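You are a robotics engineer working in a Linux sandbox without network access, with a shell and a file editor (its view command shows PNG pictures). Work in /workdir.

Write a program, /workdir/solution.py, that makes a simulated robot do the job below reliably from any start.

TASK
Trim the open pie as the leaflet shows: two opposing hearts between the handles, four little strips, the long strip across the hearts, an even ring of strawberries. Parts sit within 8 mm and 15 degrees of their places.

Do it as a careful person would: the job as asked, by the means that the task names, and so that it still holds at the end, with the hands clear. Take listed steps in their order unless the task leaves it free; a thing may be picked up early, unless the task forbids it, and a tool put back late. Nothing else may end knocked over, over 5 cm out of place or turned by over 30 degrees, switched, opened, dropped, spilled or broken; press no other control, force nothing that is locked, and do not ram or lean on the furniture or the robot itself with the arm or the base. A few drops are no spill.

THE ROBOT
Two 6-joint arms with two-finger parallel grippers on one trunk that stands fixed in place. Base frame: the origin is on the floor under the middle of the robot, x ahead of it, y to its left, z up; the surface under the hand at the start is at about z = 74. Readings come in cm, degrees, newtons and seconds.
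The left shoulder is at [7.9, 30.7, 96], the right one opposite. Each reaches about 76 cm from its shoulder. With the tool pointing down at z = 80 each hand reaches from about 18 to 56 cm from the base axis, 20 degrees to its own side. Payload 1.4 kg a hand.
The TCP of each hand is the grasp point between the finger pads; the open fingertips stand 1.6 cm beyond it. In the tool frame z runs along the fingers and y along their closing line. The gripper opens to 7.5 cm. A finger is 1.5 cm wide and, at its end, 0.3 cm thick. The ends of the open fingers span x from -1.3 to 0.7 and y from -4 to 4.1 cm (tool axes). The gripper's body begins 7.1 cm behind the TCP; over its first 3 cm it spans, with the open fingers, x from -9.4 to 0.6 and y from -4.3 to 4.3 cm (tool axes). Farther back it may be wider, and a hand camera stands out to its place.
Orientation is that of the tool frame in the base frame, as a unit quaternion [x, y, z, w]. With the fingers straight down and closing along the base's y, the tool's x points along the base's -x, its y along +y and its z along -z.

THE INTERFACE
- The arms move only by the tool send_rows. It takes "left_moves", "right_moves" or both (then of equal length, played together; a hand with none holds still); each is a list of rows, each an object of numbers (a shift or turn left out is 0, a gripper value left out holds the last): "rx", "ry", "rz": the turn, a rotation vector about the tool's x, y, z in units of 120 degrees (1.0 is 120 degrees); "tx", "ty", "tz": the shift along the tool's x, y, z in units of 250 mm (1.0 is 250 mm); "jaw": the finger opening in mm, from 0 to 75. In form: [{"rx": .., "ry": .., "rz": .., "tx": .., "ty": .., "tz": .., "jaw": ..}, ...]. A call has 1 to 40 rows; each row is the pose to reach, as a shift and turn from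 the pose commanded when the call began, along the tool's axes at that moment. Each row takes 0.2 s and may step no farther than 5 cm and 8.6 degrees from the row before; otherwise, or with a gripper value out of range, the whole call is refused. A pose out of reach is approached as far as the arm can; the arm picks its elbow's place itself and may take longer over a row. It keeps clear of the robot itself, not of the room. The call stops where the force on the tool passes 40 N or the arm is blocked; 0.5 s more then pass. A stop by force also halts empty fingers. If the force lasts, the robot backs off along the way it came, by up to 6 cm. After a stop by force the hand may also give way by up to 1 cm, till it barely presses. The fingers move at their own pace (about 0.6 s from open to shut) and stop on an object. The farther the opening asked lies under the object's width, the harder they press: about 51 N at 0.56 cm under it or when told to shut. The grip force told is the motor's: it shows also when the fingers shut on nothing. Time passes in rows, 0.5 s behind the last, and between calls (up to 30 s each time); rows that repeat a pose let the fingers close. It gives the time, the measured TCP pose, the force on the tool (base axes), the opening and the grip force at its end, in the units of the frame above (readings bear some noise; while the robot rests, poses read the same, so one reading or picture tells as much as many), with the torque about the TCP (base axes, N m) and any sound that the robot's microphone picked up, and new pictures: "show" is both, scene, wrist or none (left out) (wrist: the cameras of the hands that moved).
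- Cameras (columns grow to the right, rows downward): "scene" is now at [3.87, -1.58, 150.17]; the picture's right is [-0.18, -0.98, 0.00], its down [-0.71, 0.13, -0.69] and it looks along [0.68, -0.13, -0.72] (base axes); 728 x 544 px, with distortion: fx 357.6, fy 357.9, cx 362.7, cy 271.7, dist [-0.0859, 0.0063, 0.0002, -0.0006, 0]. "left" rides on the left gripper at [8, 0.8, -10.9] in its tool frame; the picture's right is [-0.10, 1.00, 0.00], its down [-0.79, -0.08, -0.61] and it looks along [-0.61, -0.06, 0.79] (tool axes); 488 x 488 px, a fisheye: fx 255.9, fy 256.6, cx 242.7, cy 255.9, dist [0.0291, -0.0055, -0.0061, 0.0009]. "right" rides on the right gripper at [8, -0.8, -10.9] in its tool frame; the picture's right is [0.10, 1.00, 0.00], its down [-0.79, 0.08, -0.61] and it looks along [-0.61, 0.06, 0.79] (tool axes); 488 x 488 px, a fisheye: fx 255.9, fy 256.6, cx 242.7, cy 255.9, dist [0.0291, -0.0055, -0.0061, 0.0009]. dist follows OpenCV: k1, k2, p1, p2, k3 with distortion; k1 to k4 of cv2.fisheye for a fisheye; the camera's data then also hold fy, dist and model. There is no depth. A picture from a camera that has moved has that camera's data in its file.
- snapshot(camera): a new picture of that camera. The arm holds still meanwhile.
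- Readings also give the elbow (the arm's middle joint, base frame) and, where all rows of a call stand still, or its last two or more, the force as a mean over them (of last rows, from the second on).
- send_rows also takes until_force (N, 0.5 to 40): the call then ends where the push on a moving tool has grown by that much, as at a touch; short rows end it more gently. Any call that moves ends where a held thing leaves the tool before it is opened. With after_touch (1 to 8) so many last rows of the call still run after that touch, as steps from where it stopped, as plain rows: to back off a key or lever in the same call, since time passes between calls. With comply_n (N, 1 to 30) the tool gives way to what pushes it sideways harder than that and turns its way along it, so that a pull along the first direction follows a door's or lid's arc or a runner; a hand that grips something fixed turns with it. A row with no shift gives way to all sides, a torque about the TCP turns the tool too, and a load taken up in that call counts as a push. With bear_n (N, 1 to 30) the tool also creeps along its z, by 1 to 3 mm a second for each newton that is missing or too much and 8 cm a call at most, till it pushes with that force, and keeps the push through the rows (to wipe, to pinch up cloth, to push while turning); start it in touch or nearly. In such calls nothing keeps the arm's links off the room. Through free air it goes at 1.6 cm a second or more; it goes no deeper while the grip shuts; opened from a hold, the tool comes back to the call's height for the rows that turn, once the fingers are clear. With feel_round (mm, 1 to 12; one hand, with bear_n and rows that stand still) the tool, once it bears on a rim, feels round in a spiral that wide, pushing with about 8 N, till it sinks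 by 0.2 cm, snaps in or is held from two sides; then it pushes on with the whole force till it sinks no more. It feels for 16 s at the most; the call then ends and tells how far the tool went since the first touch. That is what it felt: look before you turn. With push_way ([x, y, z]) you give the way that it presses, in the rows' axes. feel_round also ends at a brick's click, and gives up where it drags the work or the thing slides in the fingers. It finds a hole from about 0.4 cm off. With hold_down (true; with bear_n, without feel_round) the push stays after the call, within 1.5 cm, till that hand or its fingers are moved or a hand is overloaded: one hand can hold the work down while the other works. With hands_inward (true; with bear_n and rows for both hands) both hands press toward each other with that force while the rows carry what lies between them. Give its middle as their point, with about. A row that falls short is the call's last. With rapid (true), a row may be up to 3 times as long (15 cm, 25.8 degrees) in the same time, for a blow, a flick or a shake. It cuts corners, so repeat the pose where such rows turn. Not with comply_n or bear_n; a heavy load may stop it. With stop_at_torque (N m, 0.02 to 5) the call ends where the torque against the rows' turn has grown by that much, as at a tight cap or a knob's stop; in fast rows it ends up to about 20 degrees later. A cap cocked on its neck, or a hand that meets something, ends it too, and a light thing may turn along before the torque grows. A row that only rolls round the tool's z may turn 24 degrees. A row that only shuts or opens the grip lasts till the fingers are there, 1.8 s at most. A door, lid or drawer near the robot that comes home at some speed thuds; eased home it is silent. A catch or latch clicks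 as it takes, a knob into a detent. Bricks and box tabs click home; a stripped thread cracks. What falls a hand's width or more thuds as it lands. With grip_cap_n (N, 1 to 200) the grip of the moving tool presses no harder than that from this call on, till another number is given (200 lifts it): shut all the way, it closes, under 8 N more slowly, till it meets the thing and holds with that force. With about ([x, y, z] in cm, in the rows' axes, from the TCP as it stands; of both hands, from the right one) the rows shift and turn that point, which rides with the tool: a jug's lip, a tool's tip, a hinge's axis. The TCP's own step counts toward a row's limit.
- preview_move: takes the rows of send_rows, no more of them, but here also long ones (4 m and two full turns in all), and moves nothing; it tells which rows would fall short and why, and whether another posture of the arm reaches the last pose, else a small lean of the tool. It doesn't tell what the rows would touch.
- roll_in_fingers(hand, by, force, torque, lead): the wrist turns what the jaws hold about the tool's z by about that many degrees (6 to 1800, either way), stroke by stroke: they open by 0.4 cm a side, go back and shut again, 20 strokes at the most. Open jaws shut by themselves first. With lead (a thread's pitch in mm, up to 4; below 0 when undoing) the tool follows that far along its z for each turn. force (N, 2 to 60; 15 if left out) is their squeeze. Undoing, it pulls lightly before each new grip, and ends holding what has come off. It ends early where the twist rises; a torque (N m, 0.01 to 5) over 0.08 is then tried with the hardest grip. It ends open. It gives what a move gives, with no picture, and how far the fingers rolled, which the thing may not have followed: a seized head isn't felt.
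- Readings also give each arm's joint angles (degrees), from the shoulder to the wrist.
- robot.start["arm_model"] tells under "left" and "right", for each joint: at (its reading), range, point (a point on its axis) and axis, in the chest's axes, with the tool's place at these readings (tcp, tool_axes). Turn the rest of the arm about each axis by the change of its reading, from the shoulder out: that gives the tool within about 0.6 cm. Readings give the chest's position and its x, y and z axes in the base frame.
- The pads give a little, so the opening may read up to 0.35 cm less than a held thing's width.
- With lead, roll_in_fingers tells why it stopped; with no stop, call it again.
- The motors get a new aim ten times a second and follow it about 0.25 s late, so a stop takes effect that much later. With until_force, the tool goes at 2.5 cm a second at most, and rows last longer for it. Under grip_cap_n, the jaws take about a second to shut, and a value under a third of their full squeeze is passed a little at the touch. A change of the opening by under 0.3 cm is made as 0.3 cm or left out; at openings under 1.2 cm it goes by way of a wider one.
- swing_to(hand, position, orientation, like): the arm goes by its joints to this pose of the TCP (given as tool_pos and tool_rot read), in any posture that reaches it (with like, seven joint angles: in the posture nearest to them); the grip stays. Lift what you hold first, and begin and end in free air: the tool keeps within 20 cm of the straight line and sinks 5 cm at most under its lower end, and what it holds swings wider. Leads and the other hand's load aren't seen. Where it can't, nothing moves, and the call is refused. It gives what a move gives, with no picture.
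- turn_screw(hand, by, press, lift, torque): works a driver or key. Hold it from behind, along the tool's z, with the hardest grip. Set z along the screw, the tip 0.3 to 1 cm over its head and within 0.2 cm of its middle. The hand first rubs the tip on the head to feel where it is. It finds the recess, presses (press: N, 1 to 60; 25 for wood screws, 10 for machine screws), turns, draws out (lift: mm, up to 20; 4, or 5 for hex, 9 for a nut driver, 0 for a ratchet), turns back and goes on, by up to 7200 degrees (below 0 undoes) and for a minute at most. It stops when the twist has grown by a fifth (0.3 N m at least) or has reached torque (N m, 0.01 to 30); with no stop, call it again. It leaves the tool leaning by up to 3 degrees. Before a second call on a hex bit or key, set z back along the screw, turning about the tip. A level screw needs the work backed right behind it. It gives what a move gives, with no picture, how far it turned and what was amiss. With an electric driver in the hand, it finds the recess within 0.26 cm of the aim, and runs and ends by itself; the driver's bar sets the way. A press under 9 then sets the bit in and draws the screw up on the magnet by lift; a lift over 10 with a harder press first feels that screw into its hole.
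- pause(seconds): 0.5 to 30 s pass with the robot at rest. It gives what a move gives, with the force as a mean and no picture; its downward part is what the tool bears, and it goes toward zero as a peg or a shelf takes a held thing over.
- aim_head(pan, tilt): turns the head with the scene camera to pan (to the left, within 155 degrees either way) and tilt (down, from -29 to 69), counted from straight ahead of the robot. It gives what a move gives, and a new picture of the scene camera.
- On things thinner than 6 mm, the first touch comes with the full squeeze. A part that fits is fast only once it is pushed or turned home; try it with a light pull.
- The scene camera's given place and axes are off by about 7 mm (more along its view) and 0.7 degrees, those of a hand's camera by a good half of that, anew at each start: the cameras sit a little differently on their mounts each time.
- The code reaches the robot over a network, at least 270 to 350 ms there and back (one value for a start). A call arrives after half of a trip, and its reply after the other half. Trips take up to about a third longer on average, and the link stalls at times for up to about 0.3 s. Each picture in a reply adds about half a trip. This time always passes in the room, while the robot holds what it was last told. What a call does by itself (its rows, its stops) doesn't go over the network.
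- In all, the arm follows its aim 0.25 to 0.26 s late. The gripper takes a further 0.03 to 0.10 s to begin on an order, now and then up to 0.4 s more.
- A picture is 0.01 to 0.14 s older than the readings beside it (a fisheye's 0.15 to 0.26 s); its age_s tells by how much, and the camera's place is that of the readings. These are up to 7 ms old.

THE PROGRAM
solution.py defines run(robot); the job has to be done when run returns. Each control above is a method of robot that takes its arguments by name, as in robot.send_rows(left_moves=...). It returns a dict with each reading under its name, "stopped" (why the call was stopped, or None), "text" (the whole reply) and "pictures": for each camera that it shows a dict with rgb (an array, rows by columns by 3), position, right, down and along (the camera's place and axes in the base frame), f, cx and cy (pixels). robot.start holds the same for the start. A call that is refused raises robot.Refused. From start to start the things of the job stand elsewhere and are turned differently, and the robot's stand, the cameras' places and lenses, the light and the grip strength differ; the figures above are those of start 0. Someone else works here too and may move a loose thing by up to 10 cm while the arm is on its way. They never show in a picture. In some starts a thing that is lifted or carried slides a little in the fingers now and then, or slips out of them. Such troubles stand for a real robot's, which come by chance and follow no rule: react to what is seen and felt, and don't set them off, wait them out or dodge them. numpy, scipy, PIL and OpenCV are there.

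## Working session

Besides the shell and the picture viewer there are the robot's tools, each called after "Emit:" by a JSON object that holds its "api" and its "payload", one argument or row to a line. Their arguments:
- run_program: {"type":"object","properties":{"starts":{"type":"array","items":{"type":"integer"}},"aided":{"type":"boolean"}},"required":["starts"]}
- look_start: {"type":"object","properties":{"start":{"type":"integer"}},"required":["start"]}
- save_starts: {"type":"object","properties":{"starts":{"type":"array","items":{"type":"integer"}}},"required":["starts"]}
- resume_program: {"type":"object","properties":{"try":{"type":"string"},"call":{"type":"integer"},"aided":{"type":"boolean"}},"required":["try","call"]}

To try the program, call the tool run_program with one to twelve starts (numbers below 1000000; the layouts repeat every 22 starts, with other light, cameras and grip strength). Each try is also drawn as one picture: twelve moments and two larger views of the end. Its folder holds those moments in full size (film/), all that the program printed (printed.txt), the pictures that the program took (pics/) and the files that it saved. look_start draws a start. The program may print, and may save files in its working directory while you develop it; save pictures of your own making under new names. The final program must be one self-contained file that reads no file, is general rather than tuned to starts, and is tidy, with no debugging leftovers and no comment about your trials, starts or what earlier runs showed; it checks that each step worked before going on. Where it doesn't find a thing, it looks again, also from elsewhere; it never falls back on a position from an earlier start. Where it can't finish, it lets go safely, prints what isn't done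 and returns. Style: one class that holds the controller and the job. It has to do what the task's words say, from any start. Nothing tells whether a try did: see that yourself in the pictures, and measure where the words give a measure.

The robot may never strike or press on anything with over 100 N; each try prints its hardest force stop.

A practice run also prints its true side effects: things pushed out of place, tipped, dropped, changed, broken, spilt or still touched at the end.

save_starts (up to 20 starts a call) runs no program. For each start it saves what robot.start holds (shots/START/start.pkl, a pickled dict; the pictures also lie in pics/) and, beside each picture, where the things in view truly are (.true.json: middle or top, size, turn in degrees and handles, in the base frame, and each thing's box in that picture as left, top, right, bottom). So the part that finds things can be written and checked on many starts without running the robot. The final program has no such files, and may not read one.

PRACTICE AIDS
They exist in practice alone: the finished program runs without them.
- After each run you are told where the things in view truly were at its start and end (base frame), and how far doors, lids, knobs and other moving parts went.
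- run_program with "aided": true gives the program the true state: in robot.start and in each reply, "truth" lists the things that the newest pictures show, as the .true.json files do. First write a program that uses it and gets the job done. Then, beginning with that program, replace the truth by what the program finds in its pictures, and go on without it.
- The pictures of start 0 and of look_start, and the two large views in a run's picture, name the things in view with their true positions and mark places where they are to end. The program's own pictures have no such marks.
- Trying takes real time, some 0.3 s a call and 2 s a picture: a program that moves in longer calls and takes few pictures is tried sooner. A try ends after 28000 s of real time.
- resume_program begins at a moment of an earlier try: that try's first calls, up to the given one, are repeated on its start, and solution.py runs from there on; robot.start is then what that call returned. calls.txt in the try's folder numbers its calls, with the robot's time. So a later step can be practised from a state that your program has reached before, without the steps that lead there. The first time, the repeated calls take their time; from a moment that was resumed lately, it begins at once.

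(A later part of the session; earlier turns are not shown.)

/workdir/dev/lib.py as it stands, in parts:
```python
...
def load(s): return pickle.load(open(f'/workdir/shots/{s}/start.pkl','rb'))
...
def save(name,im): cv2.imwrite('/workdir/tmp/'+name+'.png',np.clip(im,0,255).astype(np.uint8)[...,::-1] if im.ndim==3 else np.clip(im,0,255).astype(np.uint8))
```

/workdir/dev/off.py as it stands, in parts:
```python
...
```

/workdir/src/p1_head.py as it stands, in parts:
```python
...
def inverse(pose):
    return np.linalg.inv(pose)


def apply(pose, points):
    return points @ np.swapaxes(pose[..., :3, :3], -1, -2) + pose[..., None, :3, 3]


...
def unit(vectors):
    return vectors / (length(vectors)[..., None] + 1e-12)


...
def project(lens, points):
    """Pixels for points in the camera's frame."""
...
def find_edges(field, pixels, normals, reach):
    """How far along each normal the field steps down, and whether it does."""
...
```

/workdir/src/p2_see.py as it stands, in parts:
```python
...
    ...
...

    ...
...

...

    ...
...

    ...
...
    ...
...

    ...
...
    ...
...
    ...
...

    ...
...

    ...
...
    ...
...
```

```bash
    steps = np.arange(-np.ceil(reach) - 3, np.ceil(reach) + 3.1, 0.5)
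    profile = sample(field, pixels[:, None] + steps[:, None] * normals[:, None])
    drop = -8 * ndimage.gaussian_filter1d(profile, 2.0, axis=1, order=1, mode="nearest")
    before, here, after = drop[:, :-2], drop[:, 1:-1], drop[:, 2:]
    steps = steps[1:-1]
    peak = (here >= before) & (here > after) & (here > 0.35) & (abs(steps) <= reach)
    best = np.argmax(peak * np.minimum(here, 1.0) * np.exp(-(steps / reach) ** 2), 1)
    at = np.arange(len(best)), best
    fine = 0.25 * (before[at] - after[at]) / np.minimum(before[at] - 2 * here[at] + after[at], -1e-6)
    return steps[best] + np.clip(fine, -0.3, 0.3), peak[at]
E
cat > src/p2_see.py <<'E'


class PieTrimmer:
    def __init__(self, robot):
        self.robot, self.reading = robot, robot.start
        self.state, self.spread = np.zeros(0), np.zeros((0, 0))
        self.head = self.allot(HEAD_SPREAD)
        self.arms = {hand: self.new_arm(hand) for hand in HANDS}
        self.pie = self.new_thing("pie")
        self.parts = [self.new_thing(kind) for kind, *_ in DESIGN]
        self.tint, self.looks = {}, 0
        self.ground = np.full(MAP_SHAPE, TABLE, np.float32)
        self.table, self.clutter = np.ones(MAP_SHAPE, bool), np.zeros(MAP_SHAPE, bool)

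    # ---- What is known: the filter's state ----

    def allot(self, spread):
        slots = np.arange(len(spread)) + len(self.state)
        self.state = np.r_[self.state, np.zeros(len(spread))]
        self.spread = np.pad(self.spread, (0, len(spread)))
        self.spread[slots, slots] = np.square(spread)
        return slots

    def new_arm(self, hand):
        q = self.joints(hand)
        mount = inverse(shift(arm_base(hand)) @ forward(q)) @ self.told_pose(self.reading["pictures"][hand])
        arm = Record(slots=self.allot(ARM_SPREAD), mount=mount, last_look=q, lean=0.0, command=None,
                     lag=np.array([-FRICTION_LAG, FRICTION_LAG]), held=None)
        self.state[arm.slots[SLACK]] = 0.18
        return arm

    def new_thing(self, kind):
        return Record(kind=kind, slots=self.allot(np.zeros(6)), origin=None, hand=None, seen=-1, lost=True)

    def joints(self, hand):
        angles, side = self.reading[hand + "_joint angles"], SIDE[hand]
        return np.array([-side * angles[0], angles[1], angles[3] - ELBOW_KINK, angles[4] + ELBOW_KINK,
                         -side * (angles[5] - 90), -side * angles[6]])

    def jaw(self, hand):
        return self.reading[hand + "_gripper_width"]

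    def arm_errors(self, hand, state):
        """Where the arm's base truly is, and by how much its joints truly differ from their readings."""
        arm = self.arms[hand]
        errors = state[..., arm.slots]
        offset = errors[..., OFFSET] + errors[..., LOCAL]
        offset[..., 0] -= errors[..., SLACK] * arm.lean
        return shift(arm_base(hand)) @ rigid(errors[..., STAND]), offset

    def tool_pose(self, hand, q=None, state=None):
        base, offset = self.arm_errors(hand, self.state if state is None else state)
        return base @ forward((self.joints(hand) if q is None else q) + offset)

    def joints_for(self, hand, pose):
        base, offset = self.arm_errors(hand, self.state)
        return backward(inverse(base) @ pose) - offset

    @staticmethod
    def told_pose(picture):
        pose = shift(picture["position"])
        left, _, right = np.linalg.svd(np.transpose([picture[axis] for axis in ("right", "down", "along")]))
        pose[:3, :3] = left @ right
        return pose

    def camera_pose(self, view, state=None):
        state = self.state if state is None else state
        if view.camera == "scene":
            return self.told_pose(view.lens) @ rigid(state[..., self.head])
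        arm = self.arms[view.camera]
        return self.tool_pose(view.camera, state=state) @ arm.mount @ rigid(state[..., arm.slots[MOUNT]])

    def local_pose(self, thing, state=None):
        """A thing's pose in the room, or in the hand that holds it."""
        error = rigid((self.state if state is None else state)[..., thing.slots])
        pose = error @ thing.origin
        pose[..., :3, 3] = error[..., :3, 3] + thing.origin[:3, 3]
        return pose

    def pose(self, thing, state=None):
        pose = self.local_pose(thing, state)
        return self.tool_pose(thing.hand, state=state) @ pose if thing.hand else pose

    def position(self, thing):
        return self.pose(thing)[:3, 3]

    def suppose(self, thing, pose, spread, hand=None):
        """Forget where the thing was, and take it to be about here."""
        thing.origin, thing.hand = pose, hand
        self.state[thing.slots] = self.spread[thing.slots] = self.spread[:, thing.slots] = 0
        self.spread[thing.slots, thing.slots] = np.square(spread)

    def suppose_resting(self, thing, spot, yaw, lying=False, spread=(1.5, 30.0)):
        floor, doubt = self.floor_under(thing, spot)
        height = LYING_HEIGHT if lying else -SHAPES[thing.kind][:, Z].min()
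        pose = shift([spot[X], spot[Y], floor + height]) @ turn(Z, yaw) @ turn(Y, LYING_TILT * lying)
        rock = 0.02 if thing is self.pie else 0.3 + 10 * doubt
        spin = 0.0 if thing.kind == "berry" and not lying else spread[1]
        self.suppose(thing, pose, [spread[0], spread[0], doubt, rock, rock, spin])

    def floor_under(self, thing, spot):
        """The height of what a thing at this spot rests on, and how sure that is."""
        if thing is self.pie:
            return TABLE, 0.02
        if self.on_pie(spot):
            under = [other for other in self.resting() if other is not thing and other.kind == "heart"
                     and thing.kind == "long strip" and length(self.position(other)[:2] - spot[:2]) < 5]
            return FILLING + PASTRY_THICKNESS * bool(under), 0.08
        around = self.ground[cells(spot[:2] + circle(1.5, 8))]
        if np.ptp(around) == 0:
            return float(around[0]), 0.04
        return (TABLE + BOARD) / 2, 0.4

    def on_pie(self, spot):
        return self.pie.origin is not None and length(spot[:2] - self.position(self.pie)[:2]) < 12.0

    def resting(self):
        return [part for part in self.parts if part.origin is not None and not part.hand]

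    def is_lying(self, thing):
        return self.pose(thing)[Z, Z] < 0.8

    def yaw(self, thing, pose=None):
        pose = self.pose(thing) if pose is None else pose
        return bearing(pose[:3, Z] if thing.kind == "berry" and pose[Z, Z] < 0.8 else pose[:3, X])

    # ---- Seeing ----

    def make_view(self, camera, picture):
        """Turn a picture into colour fields, and mark what the hand itself hides."""
        view = Record(camera=camera, lens=picture)
        image = cv2.GaussianBlur(np.asarray(picture["rgb"], np.float32), (0, 0), 0.8)
        view.hidden = np.ones(image.shape[:2], np.uint8)
        view.hidden[4:-4, 4:-4] = 0
        if camera != "scene":
            rows, columns = np.indices(view.hidden.shape)
            view.hidden[np.hypot(columns - picture["cx"], rows - picture["cy"]) > 1.02 * picture["f"]] = 1
        if camera not in self.tint:
            pixels = self.pixels(view, np.c_[(*combinations(np.arange(28, 76), np.arange(-70, 40)),
                                              np.full(48 * 110, TABLE))])
            colours = sample(image, pixels)[:, 0]
            grey = colours[(colours.min(1) > 50) & (np.ptp(colours, axis=1) < 0.22 * colours.max(1))]
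            self.tint[camera] = np.median(grey / grey.mean(1, keepdims=True), 0) if len(grey) else np.ones(3)
        view.image = image / self.tint[camera].astype(np.float32)
        red, green, blue = np.moveaxis(view.image, -1, 0)
        redness = (red - green) / (red + green + 8)
        cream = np.clip(((green - blue) / (green + blue + 30) - 0.2 * np.maximum(redness, 0)) / 0.085, 0, 1)
        view.fields = {"red": np.clip(redness / 0.45, 0, 1), "cream": cream, "filling": 1 - cream,
                       "blue": np.clip((blue - red) / (blue + red + 20) / 0.065, 0, 1),
                       "dark": -np.log(red + 12) / 0.7, "bright": np.log(red + 12) / 0.3}
        return view

    def pixels(self, view, points):
        return project(view.lens, apply(inverse(self.camera_pose(view)), points))

    def hide_hand(self, view):
        jaw, tool = self.jaw(view.camera), self.tool_pose(view.camera)
        for solid in (*fingers(FINGER_END, jaw), *fingers(FINGER_ROOT, jaw), PALM):
            fill_hull(view.hidden, self.pixels(view, apply(tool, solid)), 1, rim=3)

    def silhouettes(self, view, things, rim):
        mask = np.zeros_like(view.hidden)
        into_camera = inverse(self.camera_pose(view))
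        for thing in things:
            points = apply(into_camera @ self.pose(thing), SHAPES[thing.kind])
            if unit(points.mean(0))[Z] > 0.1:
                fill_hull(mask, project(view.lens, points), 1, rim)
        return mask

    def edges_of(self, view, thing, eye):
        """The outlines of a thing that can be followed: points, normals, colour field and model error."""
        if thing.kind == "pie":
            return [(*filling_outline(eye), "filling", 0.08),
                    *((*outline(handle, eye, 24), "blue", 0.08) for handle in HANDLE_SHAPES)]
        if thing.kind == "fingers":
            pairs = [outline(finger, eye, 70) for finger in fingers(FINGER_END, self.jaw(view.camera))]
            return [(points[points[:, Z] > -0.5], normals[points[:, Z] > -0.5], "dark", 0.03)
                    for points, normals in pairs]
        field = "cream" if thing.kind != "berry" else "red"
        return [(*outline(SHAPES[thing.kind], eye, 40), field, 0.03)]

    def fit(self, view, thing):
        """Pull a thing's outline onto the edges in a view. Gives the filter's update and how well it fits."""
        camera_slots = self.head if view.camera == "scene" else self.arms[view.camera].slots
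        slots = np.r_[camera_slots, thing.slots]
        prior = self.spread[np.ix_(slots, slots)]
        nudges = np.zeros((len(slots) + 1, len(self.state)))
        nudges[np.arange(len(slots)) + 1, slots] = 1e-3
        others = [other for other in self.parts if other is not thing and not other.lost]
        covered = self.silhouettes(view, others, 2) | view.hidden
        behind_pie = covered | self.silhouettes(view, [] if self.pie.lost else [self.pie], 2)
        change, reach, focal = np.zeros(len(slots)), None, view.lens["f"]
        result = Record(shown=0.0, misfit=1.0, surprise=0.0, gain=None)
        for rounds_left in range(12, 0, -1):
            states = self.state + nudges
            states[:, slots] += change
            poses = self.pose(thing, states)
            relative = inverse(self.camera_pose(view, states)) @ poses
            if unit(relative[0, :3, 3])[Z] < 0.2:
                return result
            found, total, shown = [], 0, 0
            for points, normals, field, error in self.edges_of(view, thing, inverse(relative[0])[:3, 3]):
                seen_at = apply(relative, points)
                normals = normals @ relative[0, :3, :3].T
                pixels = project(view.lens, seen_at[0])
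                across = unit(project(view.lens, seen_at[0] + 0.01 * normals) - pixels)
                scale = focal / length(seen_at[0])
                slope = 1e3 * np.einsum("nkj,kj->kn", seen_at[1:] - seen_at[0], normals) * scale[:, None]
                if reach is None:
                    reach = np.clip(2 + 2.5 * np.sqrt(np.sum(slope @ prior * slope, 1).mean()), 4, 70)
                offset, good = find_edges(view.fields[field], pixels, across, reach)
                low = apply(poses[0], points)[:, Z] < (HANDLE + 0.05 if thing is self.pie else HANDLE - 0.2)
                free = [np.where(low, sample(behind_pie, at, 1)[:, 0], sample(covered, at, 1)[:, 0]) == 0
                        for at in (pixels, pixels + offset[:, None] * across)]
                total, shown = total + len(points), shown + free[0].sum()
                miss = np.sum(rays(view.lens, pixels + offset[:, None] * across) * normals, 1) * focal
                found.append(np.c_[miss, np.hypot(0.3, error * scale), slope][good & free[0] & free[1]])
            found = np.vstack(found)
            result.shown = shown / total
            if len(found) < 8:
                return Record(shown=result.shown, misfit=1.0, surprise=0.0, gain=None)
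            miss, noise, slope = found[:, 0], found[:, 1], found[:, 2:]
            weight = 1 / (1 + (miss / np.maximum(reach / 2, 2 * noise)) ** 2) ** 2 / noise ** 2
            weight *= min(1.0, (30 if thing is self.pie else 12) / shown)
            weights = np.diag(weight) - np.outer(weight, weight) / (weight.sum() + 4.0)
            information = slope.T @ weights @ slope
            solver = np.linalg.inv(np.eye(len(slots)) + information @ prior)
            gain = solver @ slope.T @ weights @ (miss + slope @ change)
            step, change = slope @ (prior @ gain - change), prior @ gain
            if reach <= 3 and (abs(step).max() < 0.3 or rounds_left == 1):
                break
            reach = max(3.0, min(0.65 * reach, 3.0 * 1.6 ** (rounds_left - 3)))
        miss = miss - step
        miss -= np.clip(np.median(miss), -1, 1)
        result.misfit = (np.minimum((miss / (3 * noise)) ** 2, 1).sum() + shown - len(miss)) / shown
        result.surprise, result.slots = gain @ prior @ gain, slots
        result.gain, result.shrink = gain, solver @ information
        return result

    def accept(self, thing, fit):
        link = self.spread[:, fit.slots]
        self.state += link @ fit.gain
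        self.spread -= link @ fit.shrink @ link.T
        self.spread = (self.spread + self.spread.T) / 2
        thing.seen, thing.lost = self.looks, False

    def best_guess(self, view, thing, guesses, to_beat):
        """Try a thing in several resting poses (spot, yaw, lying); keep the best if it fits well enough."""
        before, best = (self.state.copy(), self.spread.copy(), thing.origin), None
        for guess in guesses:
            self.suppose_resting(thing, *guess, spread=(2.0, 12.0) if thing is self.pie else (0.6, 25.0))
            fit = self.fit(view, thing)
            score = fit.misfit + 0.04 * guess[2]
            if fit.shown > 0.45 and score < to_beat:
                best, to_beat = (guess, fit), score
        if best is None:
            self.state, self.spread, thing.origin = before
            return False
        self.suppose_resting(thing, *best[0], spread=(2.0, 12.0) if thing is self.pie else (0.6, 25.0))
        self.accept(thing, best[1])
        return True

    def guesses(self, view, kind, spot):
        if kind != "berry":
            count = {"heart": 10, "little strip": 5, "long strip": 12, "pie": 12}[kind]
            return [(spot, yaw, False) for yaw in np.arange(count) * SYMMETRY[kind] / count]
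        return [(spot, 0.0, False)] + [(spot, yaw, True) for yaw in range(0, 360, 45)]

    def follow(self, view, thing):
        """Check a thing at the place where it is believed to be."""
        fit = self.fit(view, thing)
        good = fit.shown > 0.3 and fit.misfit < 0.4 and fit.surprise < 25
        near = length(self.position(thing) - self.camera_pose(view)[:3, 3]) < 36
        if thing.kind == "berry" and near and fit.shown > 0.7 and fit.misfit > 0.12:
            guesses = self.guesses(view, "berry", self.position(thing))
            if self.best_guess(view, thing, guesses, min(0.3, 0.6 * fit.misfit)):
                return
        if good:
            self.accept(thing, fit)
        elif fit.shown > 0.6 and (near or view.camera == "scene"):
            thing.lost = True

    def candidates(self, view, kind):
        """Spots where a patch of the kind's colour and size shows that no known thing accounts for."""
        known = [thing for thing in self.parts if not thing.lost]
        known += [self.pie] * (kind == "berry" and not self.pie.lost)
        mask = view.fields["red" if kind in ("berry", "pie") else "cream"] > 0.55
        mask = (mask & (view.hidden == 0) & (self.silhouettes(view, known * (kind != "pie"), 2) == 0))
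        mask = cv2.morphologyEx(mask.astype(np.uint8), cv2.MORPH_OPEN, disc(1))
        mask = cv2.morphologyEx(mask, cv2.MORPH_CLOSE, disc(1))
        count, labels, stats, middles = cv2.connectedComponentsWithStats(mask)
        least, most = {"heart": (7, 26), "little strip": (2, 9), "long strip": (6, 22),
                       "berry": (2.5, 24), "pie": (100, 480)}[kind]
        camera, spots = self.camera_pose(view), []
        for label in np.flatnonzero(stats[1:, cv2.CC_STAT_AREA] > 15) + 1:
            pixels = middles[label][None]
            if kind == "berry":
                depth = ndimage.gaussian_filter(ndimage.distance_transform_edt(labels == label), 1.0)
                tops = (depth == ndimage.maximum_filter(depth, 5)) & (depth > 0.7 * depth.max())
                pixels = np.argwhere(tops)[:4, ::-1]
            for ray in rays(view.lens, pixels) @ camera[:3, :3].T:
                if ray[Z] > -0.2:
                    continue
                upper, lower = (camera[:3, 3] + ray * (height - camera[Z, 3]) / ray[Z]
                                for height in (FILLING + 0.4, BOARD + (0.9 if kind == "berry" else 0.4)))
                spot = upper if kind == "pie" or self.on_pie(upper) else lower
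                area = stats[label, cv2.CC_STAT_AREA] * (length(spot - camera[:3, 3]) / view.lens["f"]) ** 2
                within_reach = min(length((spot - arm_base(hand))[:2]) for hand in HANDS) < 81
                if least < area < most and within_reach and self.table[cells(spot)]:
                    spots.append(spot)
        return spots

    def discover(self, view, kind):
        """Give the lost things of a kind the unexplained patches that they fit."""
        lost = [thing for thing in (self.pie, *self.parts) if thing.kind == kind and thing.lost and not thing.hand]
        for spot in self.candidates(view, kind) if lost else []:
            taken = [thing for thing in self.resting() if thing.kind == kind and not thing.lost
                     and length(self.position(thing)[:2] - spot[:2]) < 1.5]
            if lost and not taken:
                lost.sort(key=lambda thing: 15 if thing.origin is None else length(self.position(thing) - spot))
                if self.best_guess(view, lost[0], self.guesses(view, kind, spot), 0.35):
                    lost.pop(0)

    def study(self, view):
        """Bring everything that is known up to date with a view."""
        self.looks += 1
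        if view.camera != "scene":
            arm, q = self.arms[view.camera], self.joints(view.camera)
            kept, slots = 0.93 * np.exp(-length(q - arm.last_look) / 50), arm.slots[LOCAL]
            arm.last_look = q
            self.state[slots] *= kept
            self.spread[slots] *= kept
            self.spread[:, slots] *= kept
            self.spread[slots, slots] += (1 - kept ** 2) * LOCAL_SPREAD ** 2
            if not arm.held:
                tips = Record(kind="fingers", slots=np.zeros(0, int), origin=np.eye(4), hand=view.camera)
                fit = self.fit(view, tips)
                if fit.misfit < 0.4:
                    self.accept(tips, fit)
            self.hide_hand(view)
        if self.pie.origin is not None:
            self.follow(view, self.pie)
        self.discover(view, "pie")
        middle = self.camera_pose(view)[:3, 3]
        for thing in sorted(self.resting(), key=lambda part: length(self.position(part) - middle)):
            self.follow(view, thing)
        for kind in ("long strip", "heart", "little strip", "berry"):
            self.discover(view, kind)

    def map_table(self, view):
        """Map the table's top, the two boards on it, and whatever else stands there."""
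        rows, columns = np.indices(MAP_SHAPE).reshape(2, -1)
        points = np.c_[np.c_[rows, columns] * CELL + MAP_CORNER, np.full(len(rows), (TABLE + BOARD) / 2)]
        pixels = self.pixels(view, points).reshape(MAP_SHAPE + (2,))
        image = np.log(cv2.GaussianBlur(view.image, (0, 0), 1.0) + 10)
        rough = np.hypot(cv2.Sobel(image, -1, 1, 0), cv2.Sobel(image, -1, 0, 1)).max(2) / 8
        plain = (rough < 0.03) & (np.ptp(image, axis=2) < 0.17) & (view.hidden == 0)
        self.ground[:], accounted = TABLE, np.zeros(MAP_SHAPE, np.uint8)
        for field, is_red in ((plain, False), (view.fields["red"] > 0.6, True)):
            mask = cv2.morphologyEx(sample(field.astype(np.uint8), pixels), cv2.MORPH_OPEN, disc(2))
            _, labels, stats, _ = cv2.connectedComponentsWithStats(mask, connectivity=4)
            areas = stats[1:, cv2.CC_STAT_AREA] * CELL ** 2
            for label in np.argsort(-areas)[:np.sum(areas > 200)] + 1:
                patch = np.argwhere(labels == label)[:, ::-1].astype(np.int32)
                middle, sides, angle = cv2.minAreaRect(patch)
                if not is_red and label == np.argmax(areas) + 1:
                    table = np.zeros(MAP_SHAPE, np.uint8)
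                    fill_hull(table, patch, 1)
                    self.table, accounted = table > 0, accounted | (labels == label)
                elif max(sides) * CELL < 30 and self.table[int(middle[1]), int(middle[0])]:
                    fill_hull(accounted, patch, 1, rim=int(6 / CELL) if is_red else int(2 / CELL))
                    if cv2.contourArea(cv2.convexHull(patch)) > 0.87 * np.prod(sides):
                        rim = 0.0 if is_red else 1.4 / CELL
                        fill_hull(self.ground, cv2.boxPoints((middle, np.add(sides, rim), angle)), BOARD)
        unknown = (self.table & (accounted == 0)).astype(np.uint8)
        self.clutter = cv2.morphologyEx(unknown, cv2.MORPH_OPEN, disc(5.5 / CELL)) > 0
E
python - <<'E'
import re
s=open('/workdir/src/p2_see.py').read()
s=s.replace('''        error = rigid((self.state if state is None else state)[..., thing.slots])
''','''        if thing.kind == "fingers":
            return thing.origin
        error = rigid((self.state if state is None else state)[..., thing.slots])
''')
open('/workdir/src/p2_see.py','w').write(s)
E
cat > dev/off.py <<'E'
import sys,pickle,time,json; sys.path.insert(0,'/workdir/dev')
import lib
exec(open('/workdir/src/p1_head.py').read()+open('/workdir/src/p2_see.py').read())
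np.set_printoptions(precision=2,suppress=True,linewidth=200)
def overlay(c,view,k=2):
    im=cv2.resize(np.ascontiguousarray(view.lens['rgb']),None,fx=k,fy=k,interpolation=cv2.INTER_CUBIC).astype(float)*1.25
    im[cv2.resize(view.hidden,None,fx=k,fy=k,interpolation=0)>0]+=[0,0,40]
    cam=c.camera_pose(view); L=[t for t in (c.pie,*c.parts) if t.origin is not None]
    if view.camera!='scene': L.append(Record(kind='fingers',origin=np.eye(4),hand=view.camera,seen=c.looks,lost=False))
    for t in L:
        rel=inverse(cam)@c.pose(t)
        if unit(rel[:3,3])[2]<.2: continue
        col=(0,255,0) if t.seen==c.looks else (255,0,255) if t.lost else (255,255,0)
        if t.kind=='berry' and c.is_lying(t) and t.seen==c.looks: col=(0,255,255)
        for P,N,*_ in c.edges_of(view,t,inverse(rel)[:3,3]):
            for u,v in (project(view.lens,apply(rel,P))+.5)*k:
                if 0<=u<im.shape[1]-1 and 0<=v<im.shape[0]-1: im[int(v):int(v)+1+(k>2),int(u):int(u)+1+(k>2)]=col
    return im if view.camera=='scene' else im[::-1,::-1]
def mapim(c):
    im=np.zeros(MAP_SHAPE+(3,)); im[c.table]=110; im[c.ground>74.1]=(200,200,120); im[c.clutter]=(60,60,200)
    for t in (c.pie,*c.parts):
        if t.origin is not None: draw(im,apply(c.pose(t),SHAPES[t.kind]),(255,0,255) if t.lost else (200,0,0) if t.kind in('berry','pie') else (255,255,255))
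    return im[::-1,::-1]
NAME={'thick pastry heart':'heart','little pastry strip':'little strip','long pastry strip':'long strip','hulled strawberry':'berry','open strawberry pie':'pie'}
E
cat > dev/t1.py <<'E'
from off import *
ims=[]
for s in range(40):
    st=lib.load(s); c=PieTrimmer(Record(start=st)); t0=time.time()
    v=c.make_view('scene',st['pictures']['scene']); c.map_table(v); c.study(v)
    T=lib.truth(s); e=[]
    for t in c.resting():
        cand=[x for x in T if NAME[x['name']]==t.kind]
        if cand: x=min(cand,key=lambda x:length(c.position(t)-x['centre'])); e.append((length(c.position(t)-x['centre']),wrap(c.yaw(t)-x['yaw'],SYMMETRY[t.kind]) if t.kind!='berry' else 0, t.kind=='berry' and c.is_lying(t)!=(x['tilt']>5)))
    e=np.array(e)
    print(s,'%.1fs'%(time.time()-t0),'pie',None if c.pie.lost else (c.position(c.pie)[:2],round(c.yaw(c.pie))),[sum(t.kind==k for t in c.resting()) for k in ('heart','little strip','long strip','berry')],'err',np.sort(e[:,0])[-3:],'yaw',np.abs(e[:,1]).max().round(),'mode',e[:,2].sum())
    if s<12: ims.append(cv2.resize(mapim(c),None,fx=.6,fy=.6))
    if s==0: lib.save('m0',overlay(c,v,3)[650:1350,450:1800])
lib.save('a',np.vstack([np.hstack(ims[i*4:i*4+4]) for i in range(3)]))
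E
cd dev; python t1.py
```

```text
000_left.json
000_left.png
000_right.json
000_right.png
000_scene.json
000_scene.png
008_left.json
008_left.png
013_left.json
013_left.png
018_left.json
018_left.png
106
1 1.8 s swing_to
2 3.2 s swing_to
3 4.8 s send_rows
4 5.8 s send_rows
5 7.7 s swing_to
6 9.0 s pause
7 9.3 s snapshot
8 10.5 s send_rows
/dev/vda        252G  1.9G   80G   3% /
0 1.7s pie (array([ 61.2 , -14.86]), 90) [2, 4, 1, 10] err [59.02 62.34 65.65] yaw 90.0 mode 0.0
1 1.2s pie (array([ 60.72, -15.71]), 89) [2, 4, 1, 10] err [1.08 1.19 7.82] yaw 1.0 mode 0.0
2 1.5s pie (array([62.87,  4.86]), 89) [0, 4, 1, 10] err [ 1.88  6.98 12.1 ] yaw 25.0 mode 0.0
3 1.8s pie None [1, 4, 0, 10] err [3.94 4.04 9.44] yaw 3.0 mode 0.0
4 1.6s pie (array([ 61.24, -14.21]), 89) [2, 4, 1, 10] err [1.5  1.65 7.82] yaw 2.0 mode 0.0
5 1.0s pie (array([ 55.14, -29.59]), 135) [0, 3, 1, 3] err [1.09 1.14 1.17] yaw 6.0 mode 0.0
6 1.6s pie (array([62.19, -5.74]), 91) [2, 4, 1, 10] err [1.63 1.97 5.44] yaw 3.0 mode 0.0
7 1.7s pie (array([ 62.86, -10.37]), 89) [2, 4, 1, 8] err [2.31 2.38 4.62] yaw 1.0 mode 1.0
8 1.3s pie (array([ 50.58, -34.69]), 88) [1, 4, 1, 8] err [ 1.45  1.46 69.8 ] yaw 81.0 mode 0.0
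9 1.7s pie (array([ 61.54, -14.96]), 89) [2, 4, 1, 10] err [ 1.25  7.64 54.54] yaw 2.0 mode 2.0
10 1.5s pie (array([ 66.7 , -11.19]), 89) [2, 4, 1, 10] err [1.38 1.41 4.71] yaw 4.0 mode 0.0
11 1.3s pie (array([65.92, -4.96]), 90) [1, 3, 0, 10] err [ 1.02  5.06 10.39] yaw 2.0 mode 0.0
12 2.0s pie None [2, 4, 0, 10] err [ 4.29  4.85 10.03] yaw 3.0 mode 0.0
13 1.5s pie (array([66.69, -1.61]), 88) [1, 4, 0, 10] err [ 2.12  6.18 11.24] yaw 7.0 mode 0.0
14 1.7s pie (array([61.82, -4.38]), 90) [2, 4, 1, 10] err [ 1.25  1.29 11.8 ] yaw 2.0 mode 1.0
15 1.3s pie (array([62.12, -5.02]), 90) [2, 4, 1, 8] err [1.17 1.58 9.81] yaw 2.0 mode 1.0
16 1.7s pie None [2, 4, 1, 10] err [ 1.59  2.21 10.26] yaw 2.0 mode 1.0
17 1.4s pie None [1, 2, 0, 10] err [1.69 1.73 9.5 ] yaw 1.0 mode 0.0
18 1.6s pie (array([60.45,  0.67]), 90) [2, 4, 1, 9] err [1.36 1.4  9.77] yaw 3.0 mode 1.0
19 1.4s pie (array([61.09, -4.94]), 91) [1, 3, 1, 10] err [ 1.05 12.11 49.28] yaw 3.0 mode 2.0
20 2.0s pie None [1, 3, 0, 10] err [ 2.58  2.61 13.21] yaw 2.0 mode 1.0
21 1.1s pie (array([62.34, -6.24]), 89) [1, 2, 0, 7] err [ 2.25  2.4  15.02] yaw 1.0 mode 0.0
22 1.4s pie (array([ 59.61, -14.78]), 89) [2, 4, 1, 10] err [ 2.63 14.21 64.18] yaw 80.0 mode 0.0
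23 1.6s pie None [2, 2, 0, 8] err [2.16 2.78 3.28] yaw 3.0 mode 0.0
24 1.4s pie (array([61.56,  4.94]), 90) [1, 2, 1, 10] err [1.07 1.32 6.06] yaw 137.0 mode 0.0
25 1.4s pie (array([62.59, -6.13]), 89) [2, 4, 1, 10] err [ 2.33  7.52 52.73] yaw 2.0 mode 1.0
26 1.5s pie None [2, 4, 1, 7] err [3.01 3.05 9.79] yaw 2.0 mode 2.0
27 1.0s pie (array([ 54.16, -29.66]), 89) [0, 3, 1, 5] err [ 2.57  3.44 49.95] yaw 5.0 mode 2.0
28 1.6s pie (array([61.44, -5.44]), 90) [2, 4, 1, 10] err [0.87 0.94 6.3 ] yaw 3.0 mode 0.0
29 1.3s pie (array([ 61.34, -10.8 ]), 88) [2, 4, 1, 8] err [1.33 1.48 6.35] yaw 1.0 mode 1.0
30 1.3s pie (array([ 51.69, -35.02]), 90) [1, 3, 1, 8] err [1.3  1.37 1.39] yaw 2.0 mode 0.0
31 1.4s pie (array([ 61.16, -14.26]), 89) [2, 4, 1, 10] err [ 1.35  7.02 55.25] yaw 3.0 mode 2.0
32 1.4s pie (array([67.36, -9.77]), 89) [2, 4, 1, 10] err [1.76 1.91 5.81] yaw 2.0 mode 0.0
33 1.5s pie (array([67.53, -4.05]), 90) [2, 4, 1, 10] err [1.8  1.89 9.15] yaw 3.0 mode 0.0
34 1.6s pie None [1, 4, 0, 10] err [ 2.93  3.22 11.58] yaw 3.0 mode 0.0
35 1.7s pie (array([65.13,  0.46]), 91) [0, 2, 1, 10] err [1.3  1.3  9.29] yaw 2.0 mode 0.0
36 1.5s pie (array([60.81, -5.82]), 90) [2, 4, 1, 10] err [ 1.19  1.25 10.33] yaw 2.0 mode 1.0
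37 1.7s pie (array([62.24, -5.  ]), 89) [2, 4, 1, 10] err [1.53 1.75 9.93] yaw 2.0 mode 0.0
38 1.7s pie None [2, 4, 1, 10] err [3.37 4.06 8.76] yaw 2.0 mode 1.0
39 1.7s pie (array([62.66, -6.05]), 89) [2, 4, 1, 10] err [1.97 2.4  8.4 ] yaw 1.0 mode 0.0
```

View /workdir/tmp/a.png

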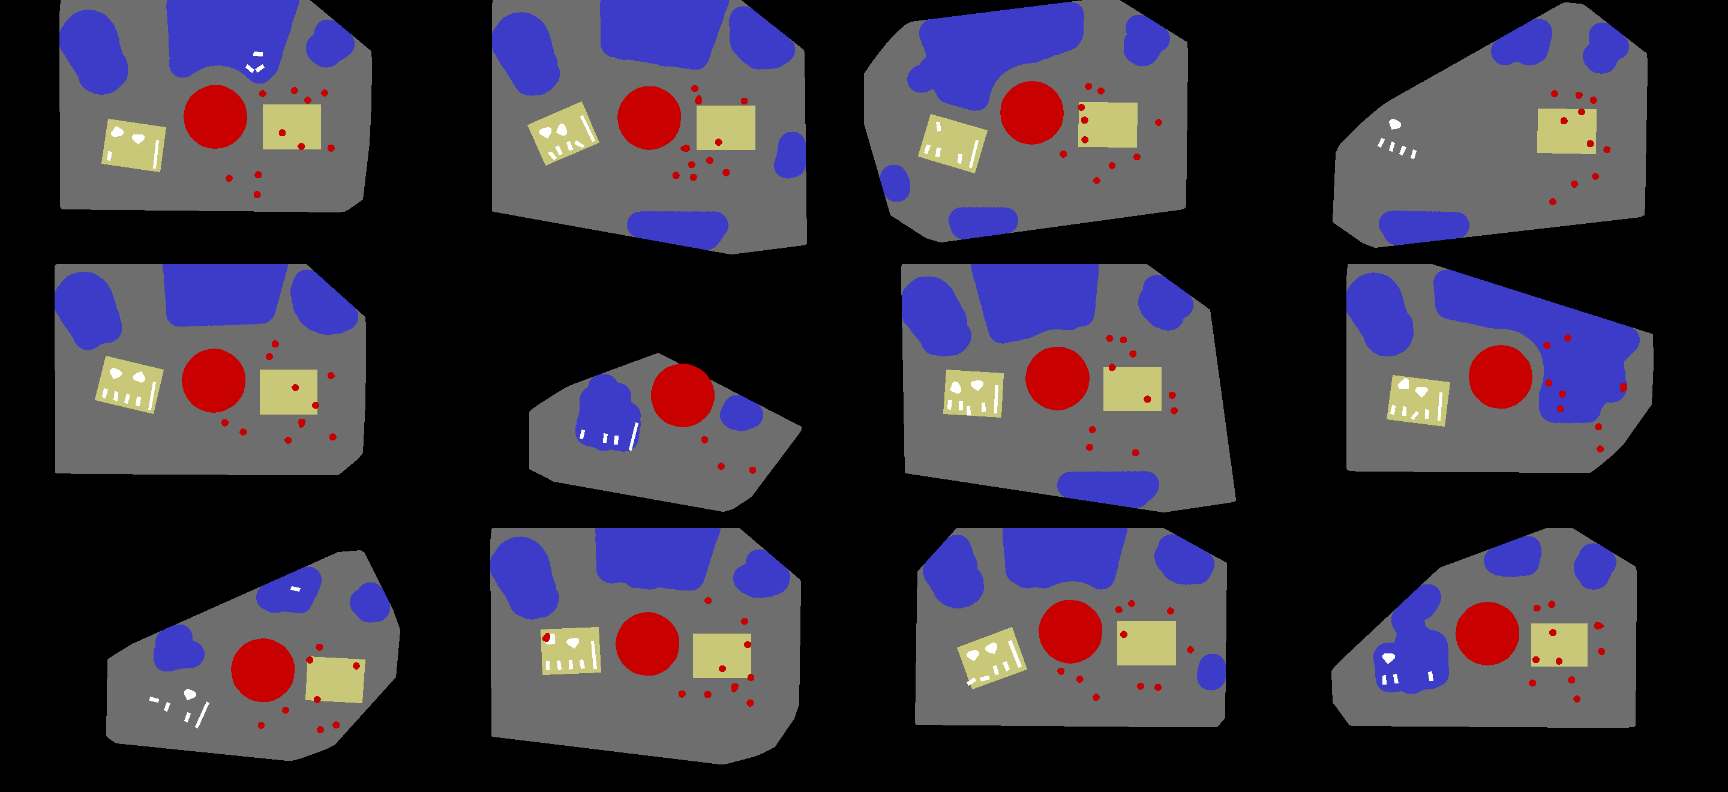

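View /workdir/tmp/m0.png

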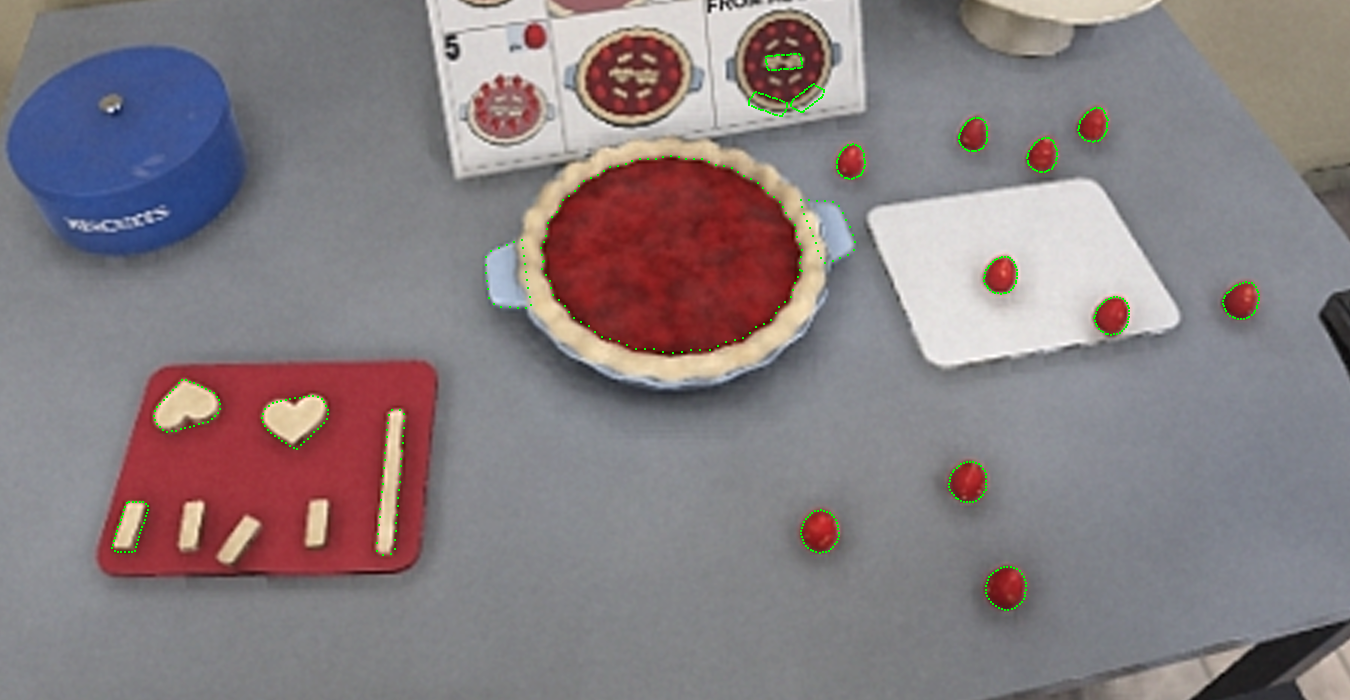

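```bash
cd /workdir/dev; cat > t2.py <<'E'
from off import *
ims=[]
for s in (16,26,38,5):
    st=lib.load(s); c=PieTrimmer(Record(start=st))
    v=c.make_view('scene',st['pictures']['scene']); c.map_table(v)
    sp=c.candidates(v,'pie'); print(s,c.tint['scene'],sp)
    for p in sp:
        L=[]
        for g in c.guesses(v,'pie',p):
            c.suppose_resting(c.pie,*g,spread=(2,12)); f=c.fit(v,c.pie); L.append(f.misfit)
        print(np.array(L))
    image = np.log(cv2.GaussianBlur(v.image, (0, 0), 1.0) + 10)
    rough = np.hypot(cv2.Sobel(image, -1, 1, 0), cv2.Sobel(image, -1, 0, 1)).max(2) / 8
    ims.append(np.dstack([v.fields['red']*255,v.fields['cream']*255,v.fields['blue']*255])[60:480,100:680]*.8+np.clip(rough[60:480,100:680,None]/.03,0,1)*90)
lib.save('a',np.vstack([np.hstack(ims[:2]),np.hstack(ims[2:])]))
E
python t2.py
```

```text
16 [1.05 1.02 0.93] [array([ 60.82, -14.29,  78.7 ]), array([46.17, 16.71, 78.7 ])]
[0.38 0.41 0.37 0.36 0.35 0.42 0.42 0.43 0.4  0.4  0.39 0.4 ]
[1. 1. 1. 1. 1. 1. 1. 1. 1. 1. 1. 1.]
26 [1.03 1.01 0.96] [array([ 60.62, -15.46,  78.7 ]), array([55.18, 17.79, 78.7 ])]
[0.41 0.46 0.46 0.46 0.38 0.35 0.35 0.36 0.4  0.47 0.46 0.46]
[1.   1.   1.   1.   1.   1.   0.94 1.   1.   1.   1.   1.  ]
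38 [1.08 1.01 0.91] [array([ 60.26, -15.68,  78.7 ]), array([45.4 , 15.72, 78.7 ])]
[0.44 0.43 0.42 0.44 0.42 0.35 0.36 0.36 0.43 0.43 0.39 0.44]
[1. 1. 1. 1. 1. 1. 1. 1. 1. 1. 1. 1.]
5 [0.99 1.   1.02] [array([ 54.81, -28.94,  78.7 ])]
[0.39 0.37 0.39 0.36 0.35 0.35 0.35 0.43 0.39 0.35 0.37 0.35]
```

View /workdir/tmp/a.png

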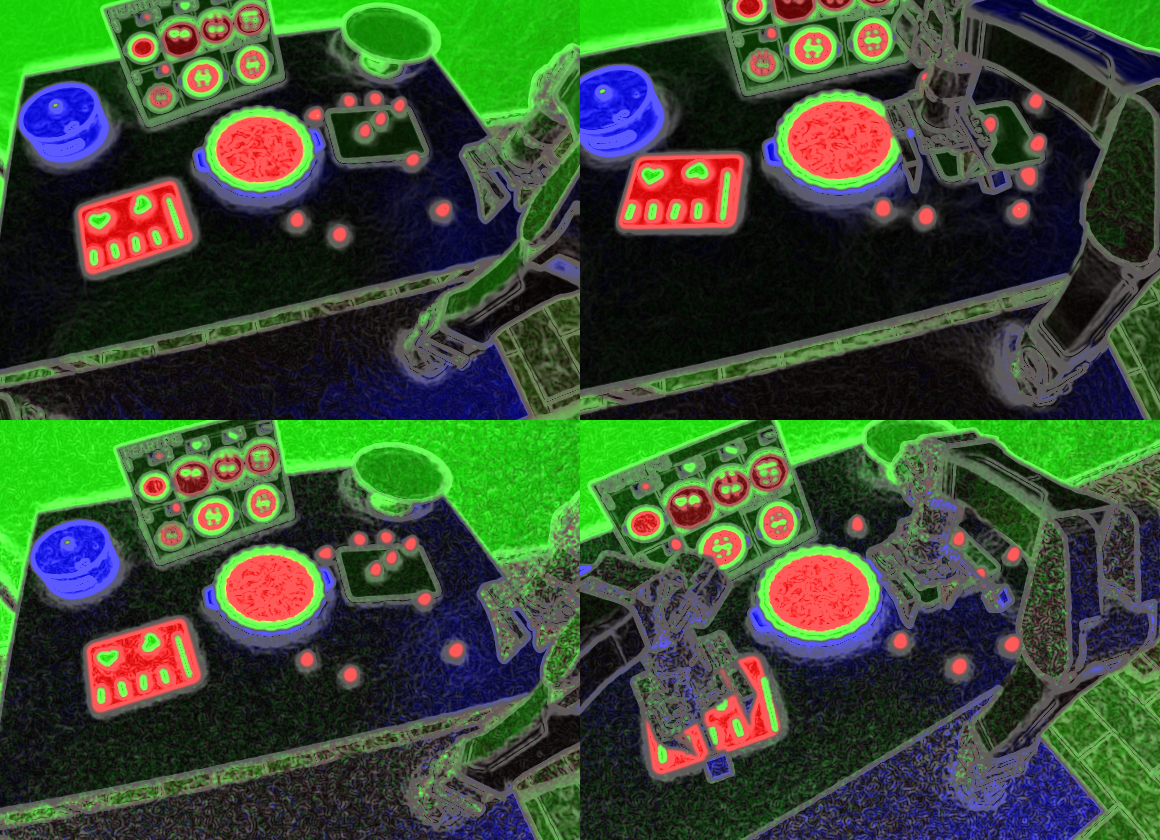

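```bash
cd /workdir/dev; cat > t2.py <<'E'
from off import *
ims=[]
for s in (16,38,0):
    st=lib.load(s); c=PieTrimmer(Record(start=st))
    v=c.make_view('scene',st['pictures']['scene']); c.map_table(v)
    p=c.candidates(v,'pie')[0]; c.suppose_resting(c.pie,p,90,spread=(2,12)); f=c.fit(v,c.pie); c.accept(c.pie,f); print(f.misfit,f.shown,c.state[c.head])
    rel=inverse(c.camera_pose(v))@c.pose(c.pie)
    for P,N,fl,e in c.edges_of(v,c.pie,inverse(rel)[:3,3]):
        px=project(v.lens,apply(rel,P)); ac=unit(project(v.lens,apply(rel,P+.01*N))-px); o,g=find_edges(v.fields[fl],px,ac,3); print(np.where(g,o,np.nan).round(1)[::3 if len(o)>30 else 1])
    u,w=(c.pixels(v,c.position(c.pie)[None])[0]*4).astype(int); ims.append(overlay(c,v,4)[w-230:w+150,u-290:u+290])
lib.save('a',np.hstack(ims))
E
python t2.py
```

```text
0.4249208149480026 1.0 [ 0.08  0.3   0.15  0.59 -0.46  0.37]
[-2.  -0.8 -0.9 -1.2 -0.1  0.4  0.3 -0.6  0.   0.8  0.2 -0.3  0.1  0.2 -1.5 -1.6 -1.1 -1.  -0.4 -1.  -0.8 -0.1 -1.  -1.  -0.5 -0.2 -0.9 -0.9 -1.  -1.2 -1.4 -2.2]
[ 0.   0.1  0.2  nan -3.1  nan  nan  nan  nan  nan -2.6 -1.9 -1.5  2.7  1.7  1.7  1.1  0.3 -0.1 -0.1  0.   0.  -0.  -0.2]
[ nan  nan  0.7 -0.1 -0.3 -0.2 -0.1 -0.2 -0.1 -0.2 -0.   0.5  1.5  1.9  2.3  nan  nan  nan  nan  nan  nan  nan  nan  nan]
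0.35550817542862645 1.0 [ 0.08  0.45  0.72  0.71 -0.54  0.47]
[-1.3  0.6 -0.1 -0.1  0.6  1.6  1.1  0.2  0.7  1.1  0.7 -0.   0.3  0.7 -1.4 -1.2 -1.1 -1.4 -0.3 -0.8 -1.  -0.3 -0.8 -1.2 -0.3 -0.1 -1.  -0.7 -0.7 -0.8 -0.3 -1.5]
[-0.3 -0.3  0.   nan  nan  nan  nan  nan  nan  nan  nan -2.9 -2.6  nan  2.4  2.2  1.5  0.7  1.   0.9  0.4  0.5  0.4 -0. ]
[ nan  nan  0.6 -0.1 -0.1 -0.   0.2  0.2  0.3  0.2  0.1  0.2  0.7  1.1  1.8  nan  nan  nan  nan  nan  nan  nan  nan  nan]
0.2472564421421433 1.0 [ 0.02  0.61  1.42  0.09 -0.05  0.08]
[-0.7  0.2  0.4  0.   1.   1.4  1.2  0.5  1.2  1.5  1.   0.6  0.9  0.6 -0.6 -0.7 -0.3 -0.4 -0.2 -0.5 -0.2 -0.1 -0.5 -0.4 -0.2 -0.3 -0.4 -0.5 -0.4 -0.6 -0.2 -0.8]
[-0.3 -0.  -0.   nan -2.9  nan -3.  -3.2  nan  nan -2.8 -2.  -2.1  nan  2.   1.7  1.4  0.7  0.3  0.3  0.4 -0.  -0.3 -0.5]
[ nan  nan  0.1 -0.6 -0.4 -0.2 -0.2  0.   0.  -0.  -0.4 -0.2  1.4  2.   2.9  nan  nan  nan  nan  nan  nan  nan  nan  nan]
```

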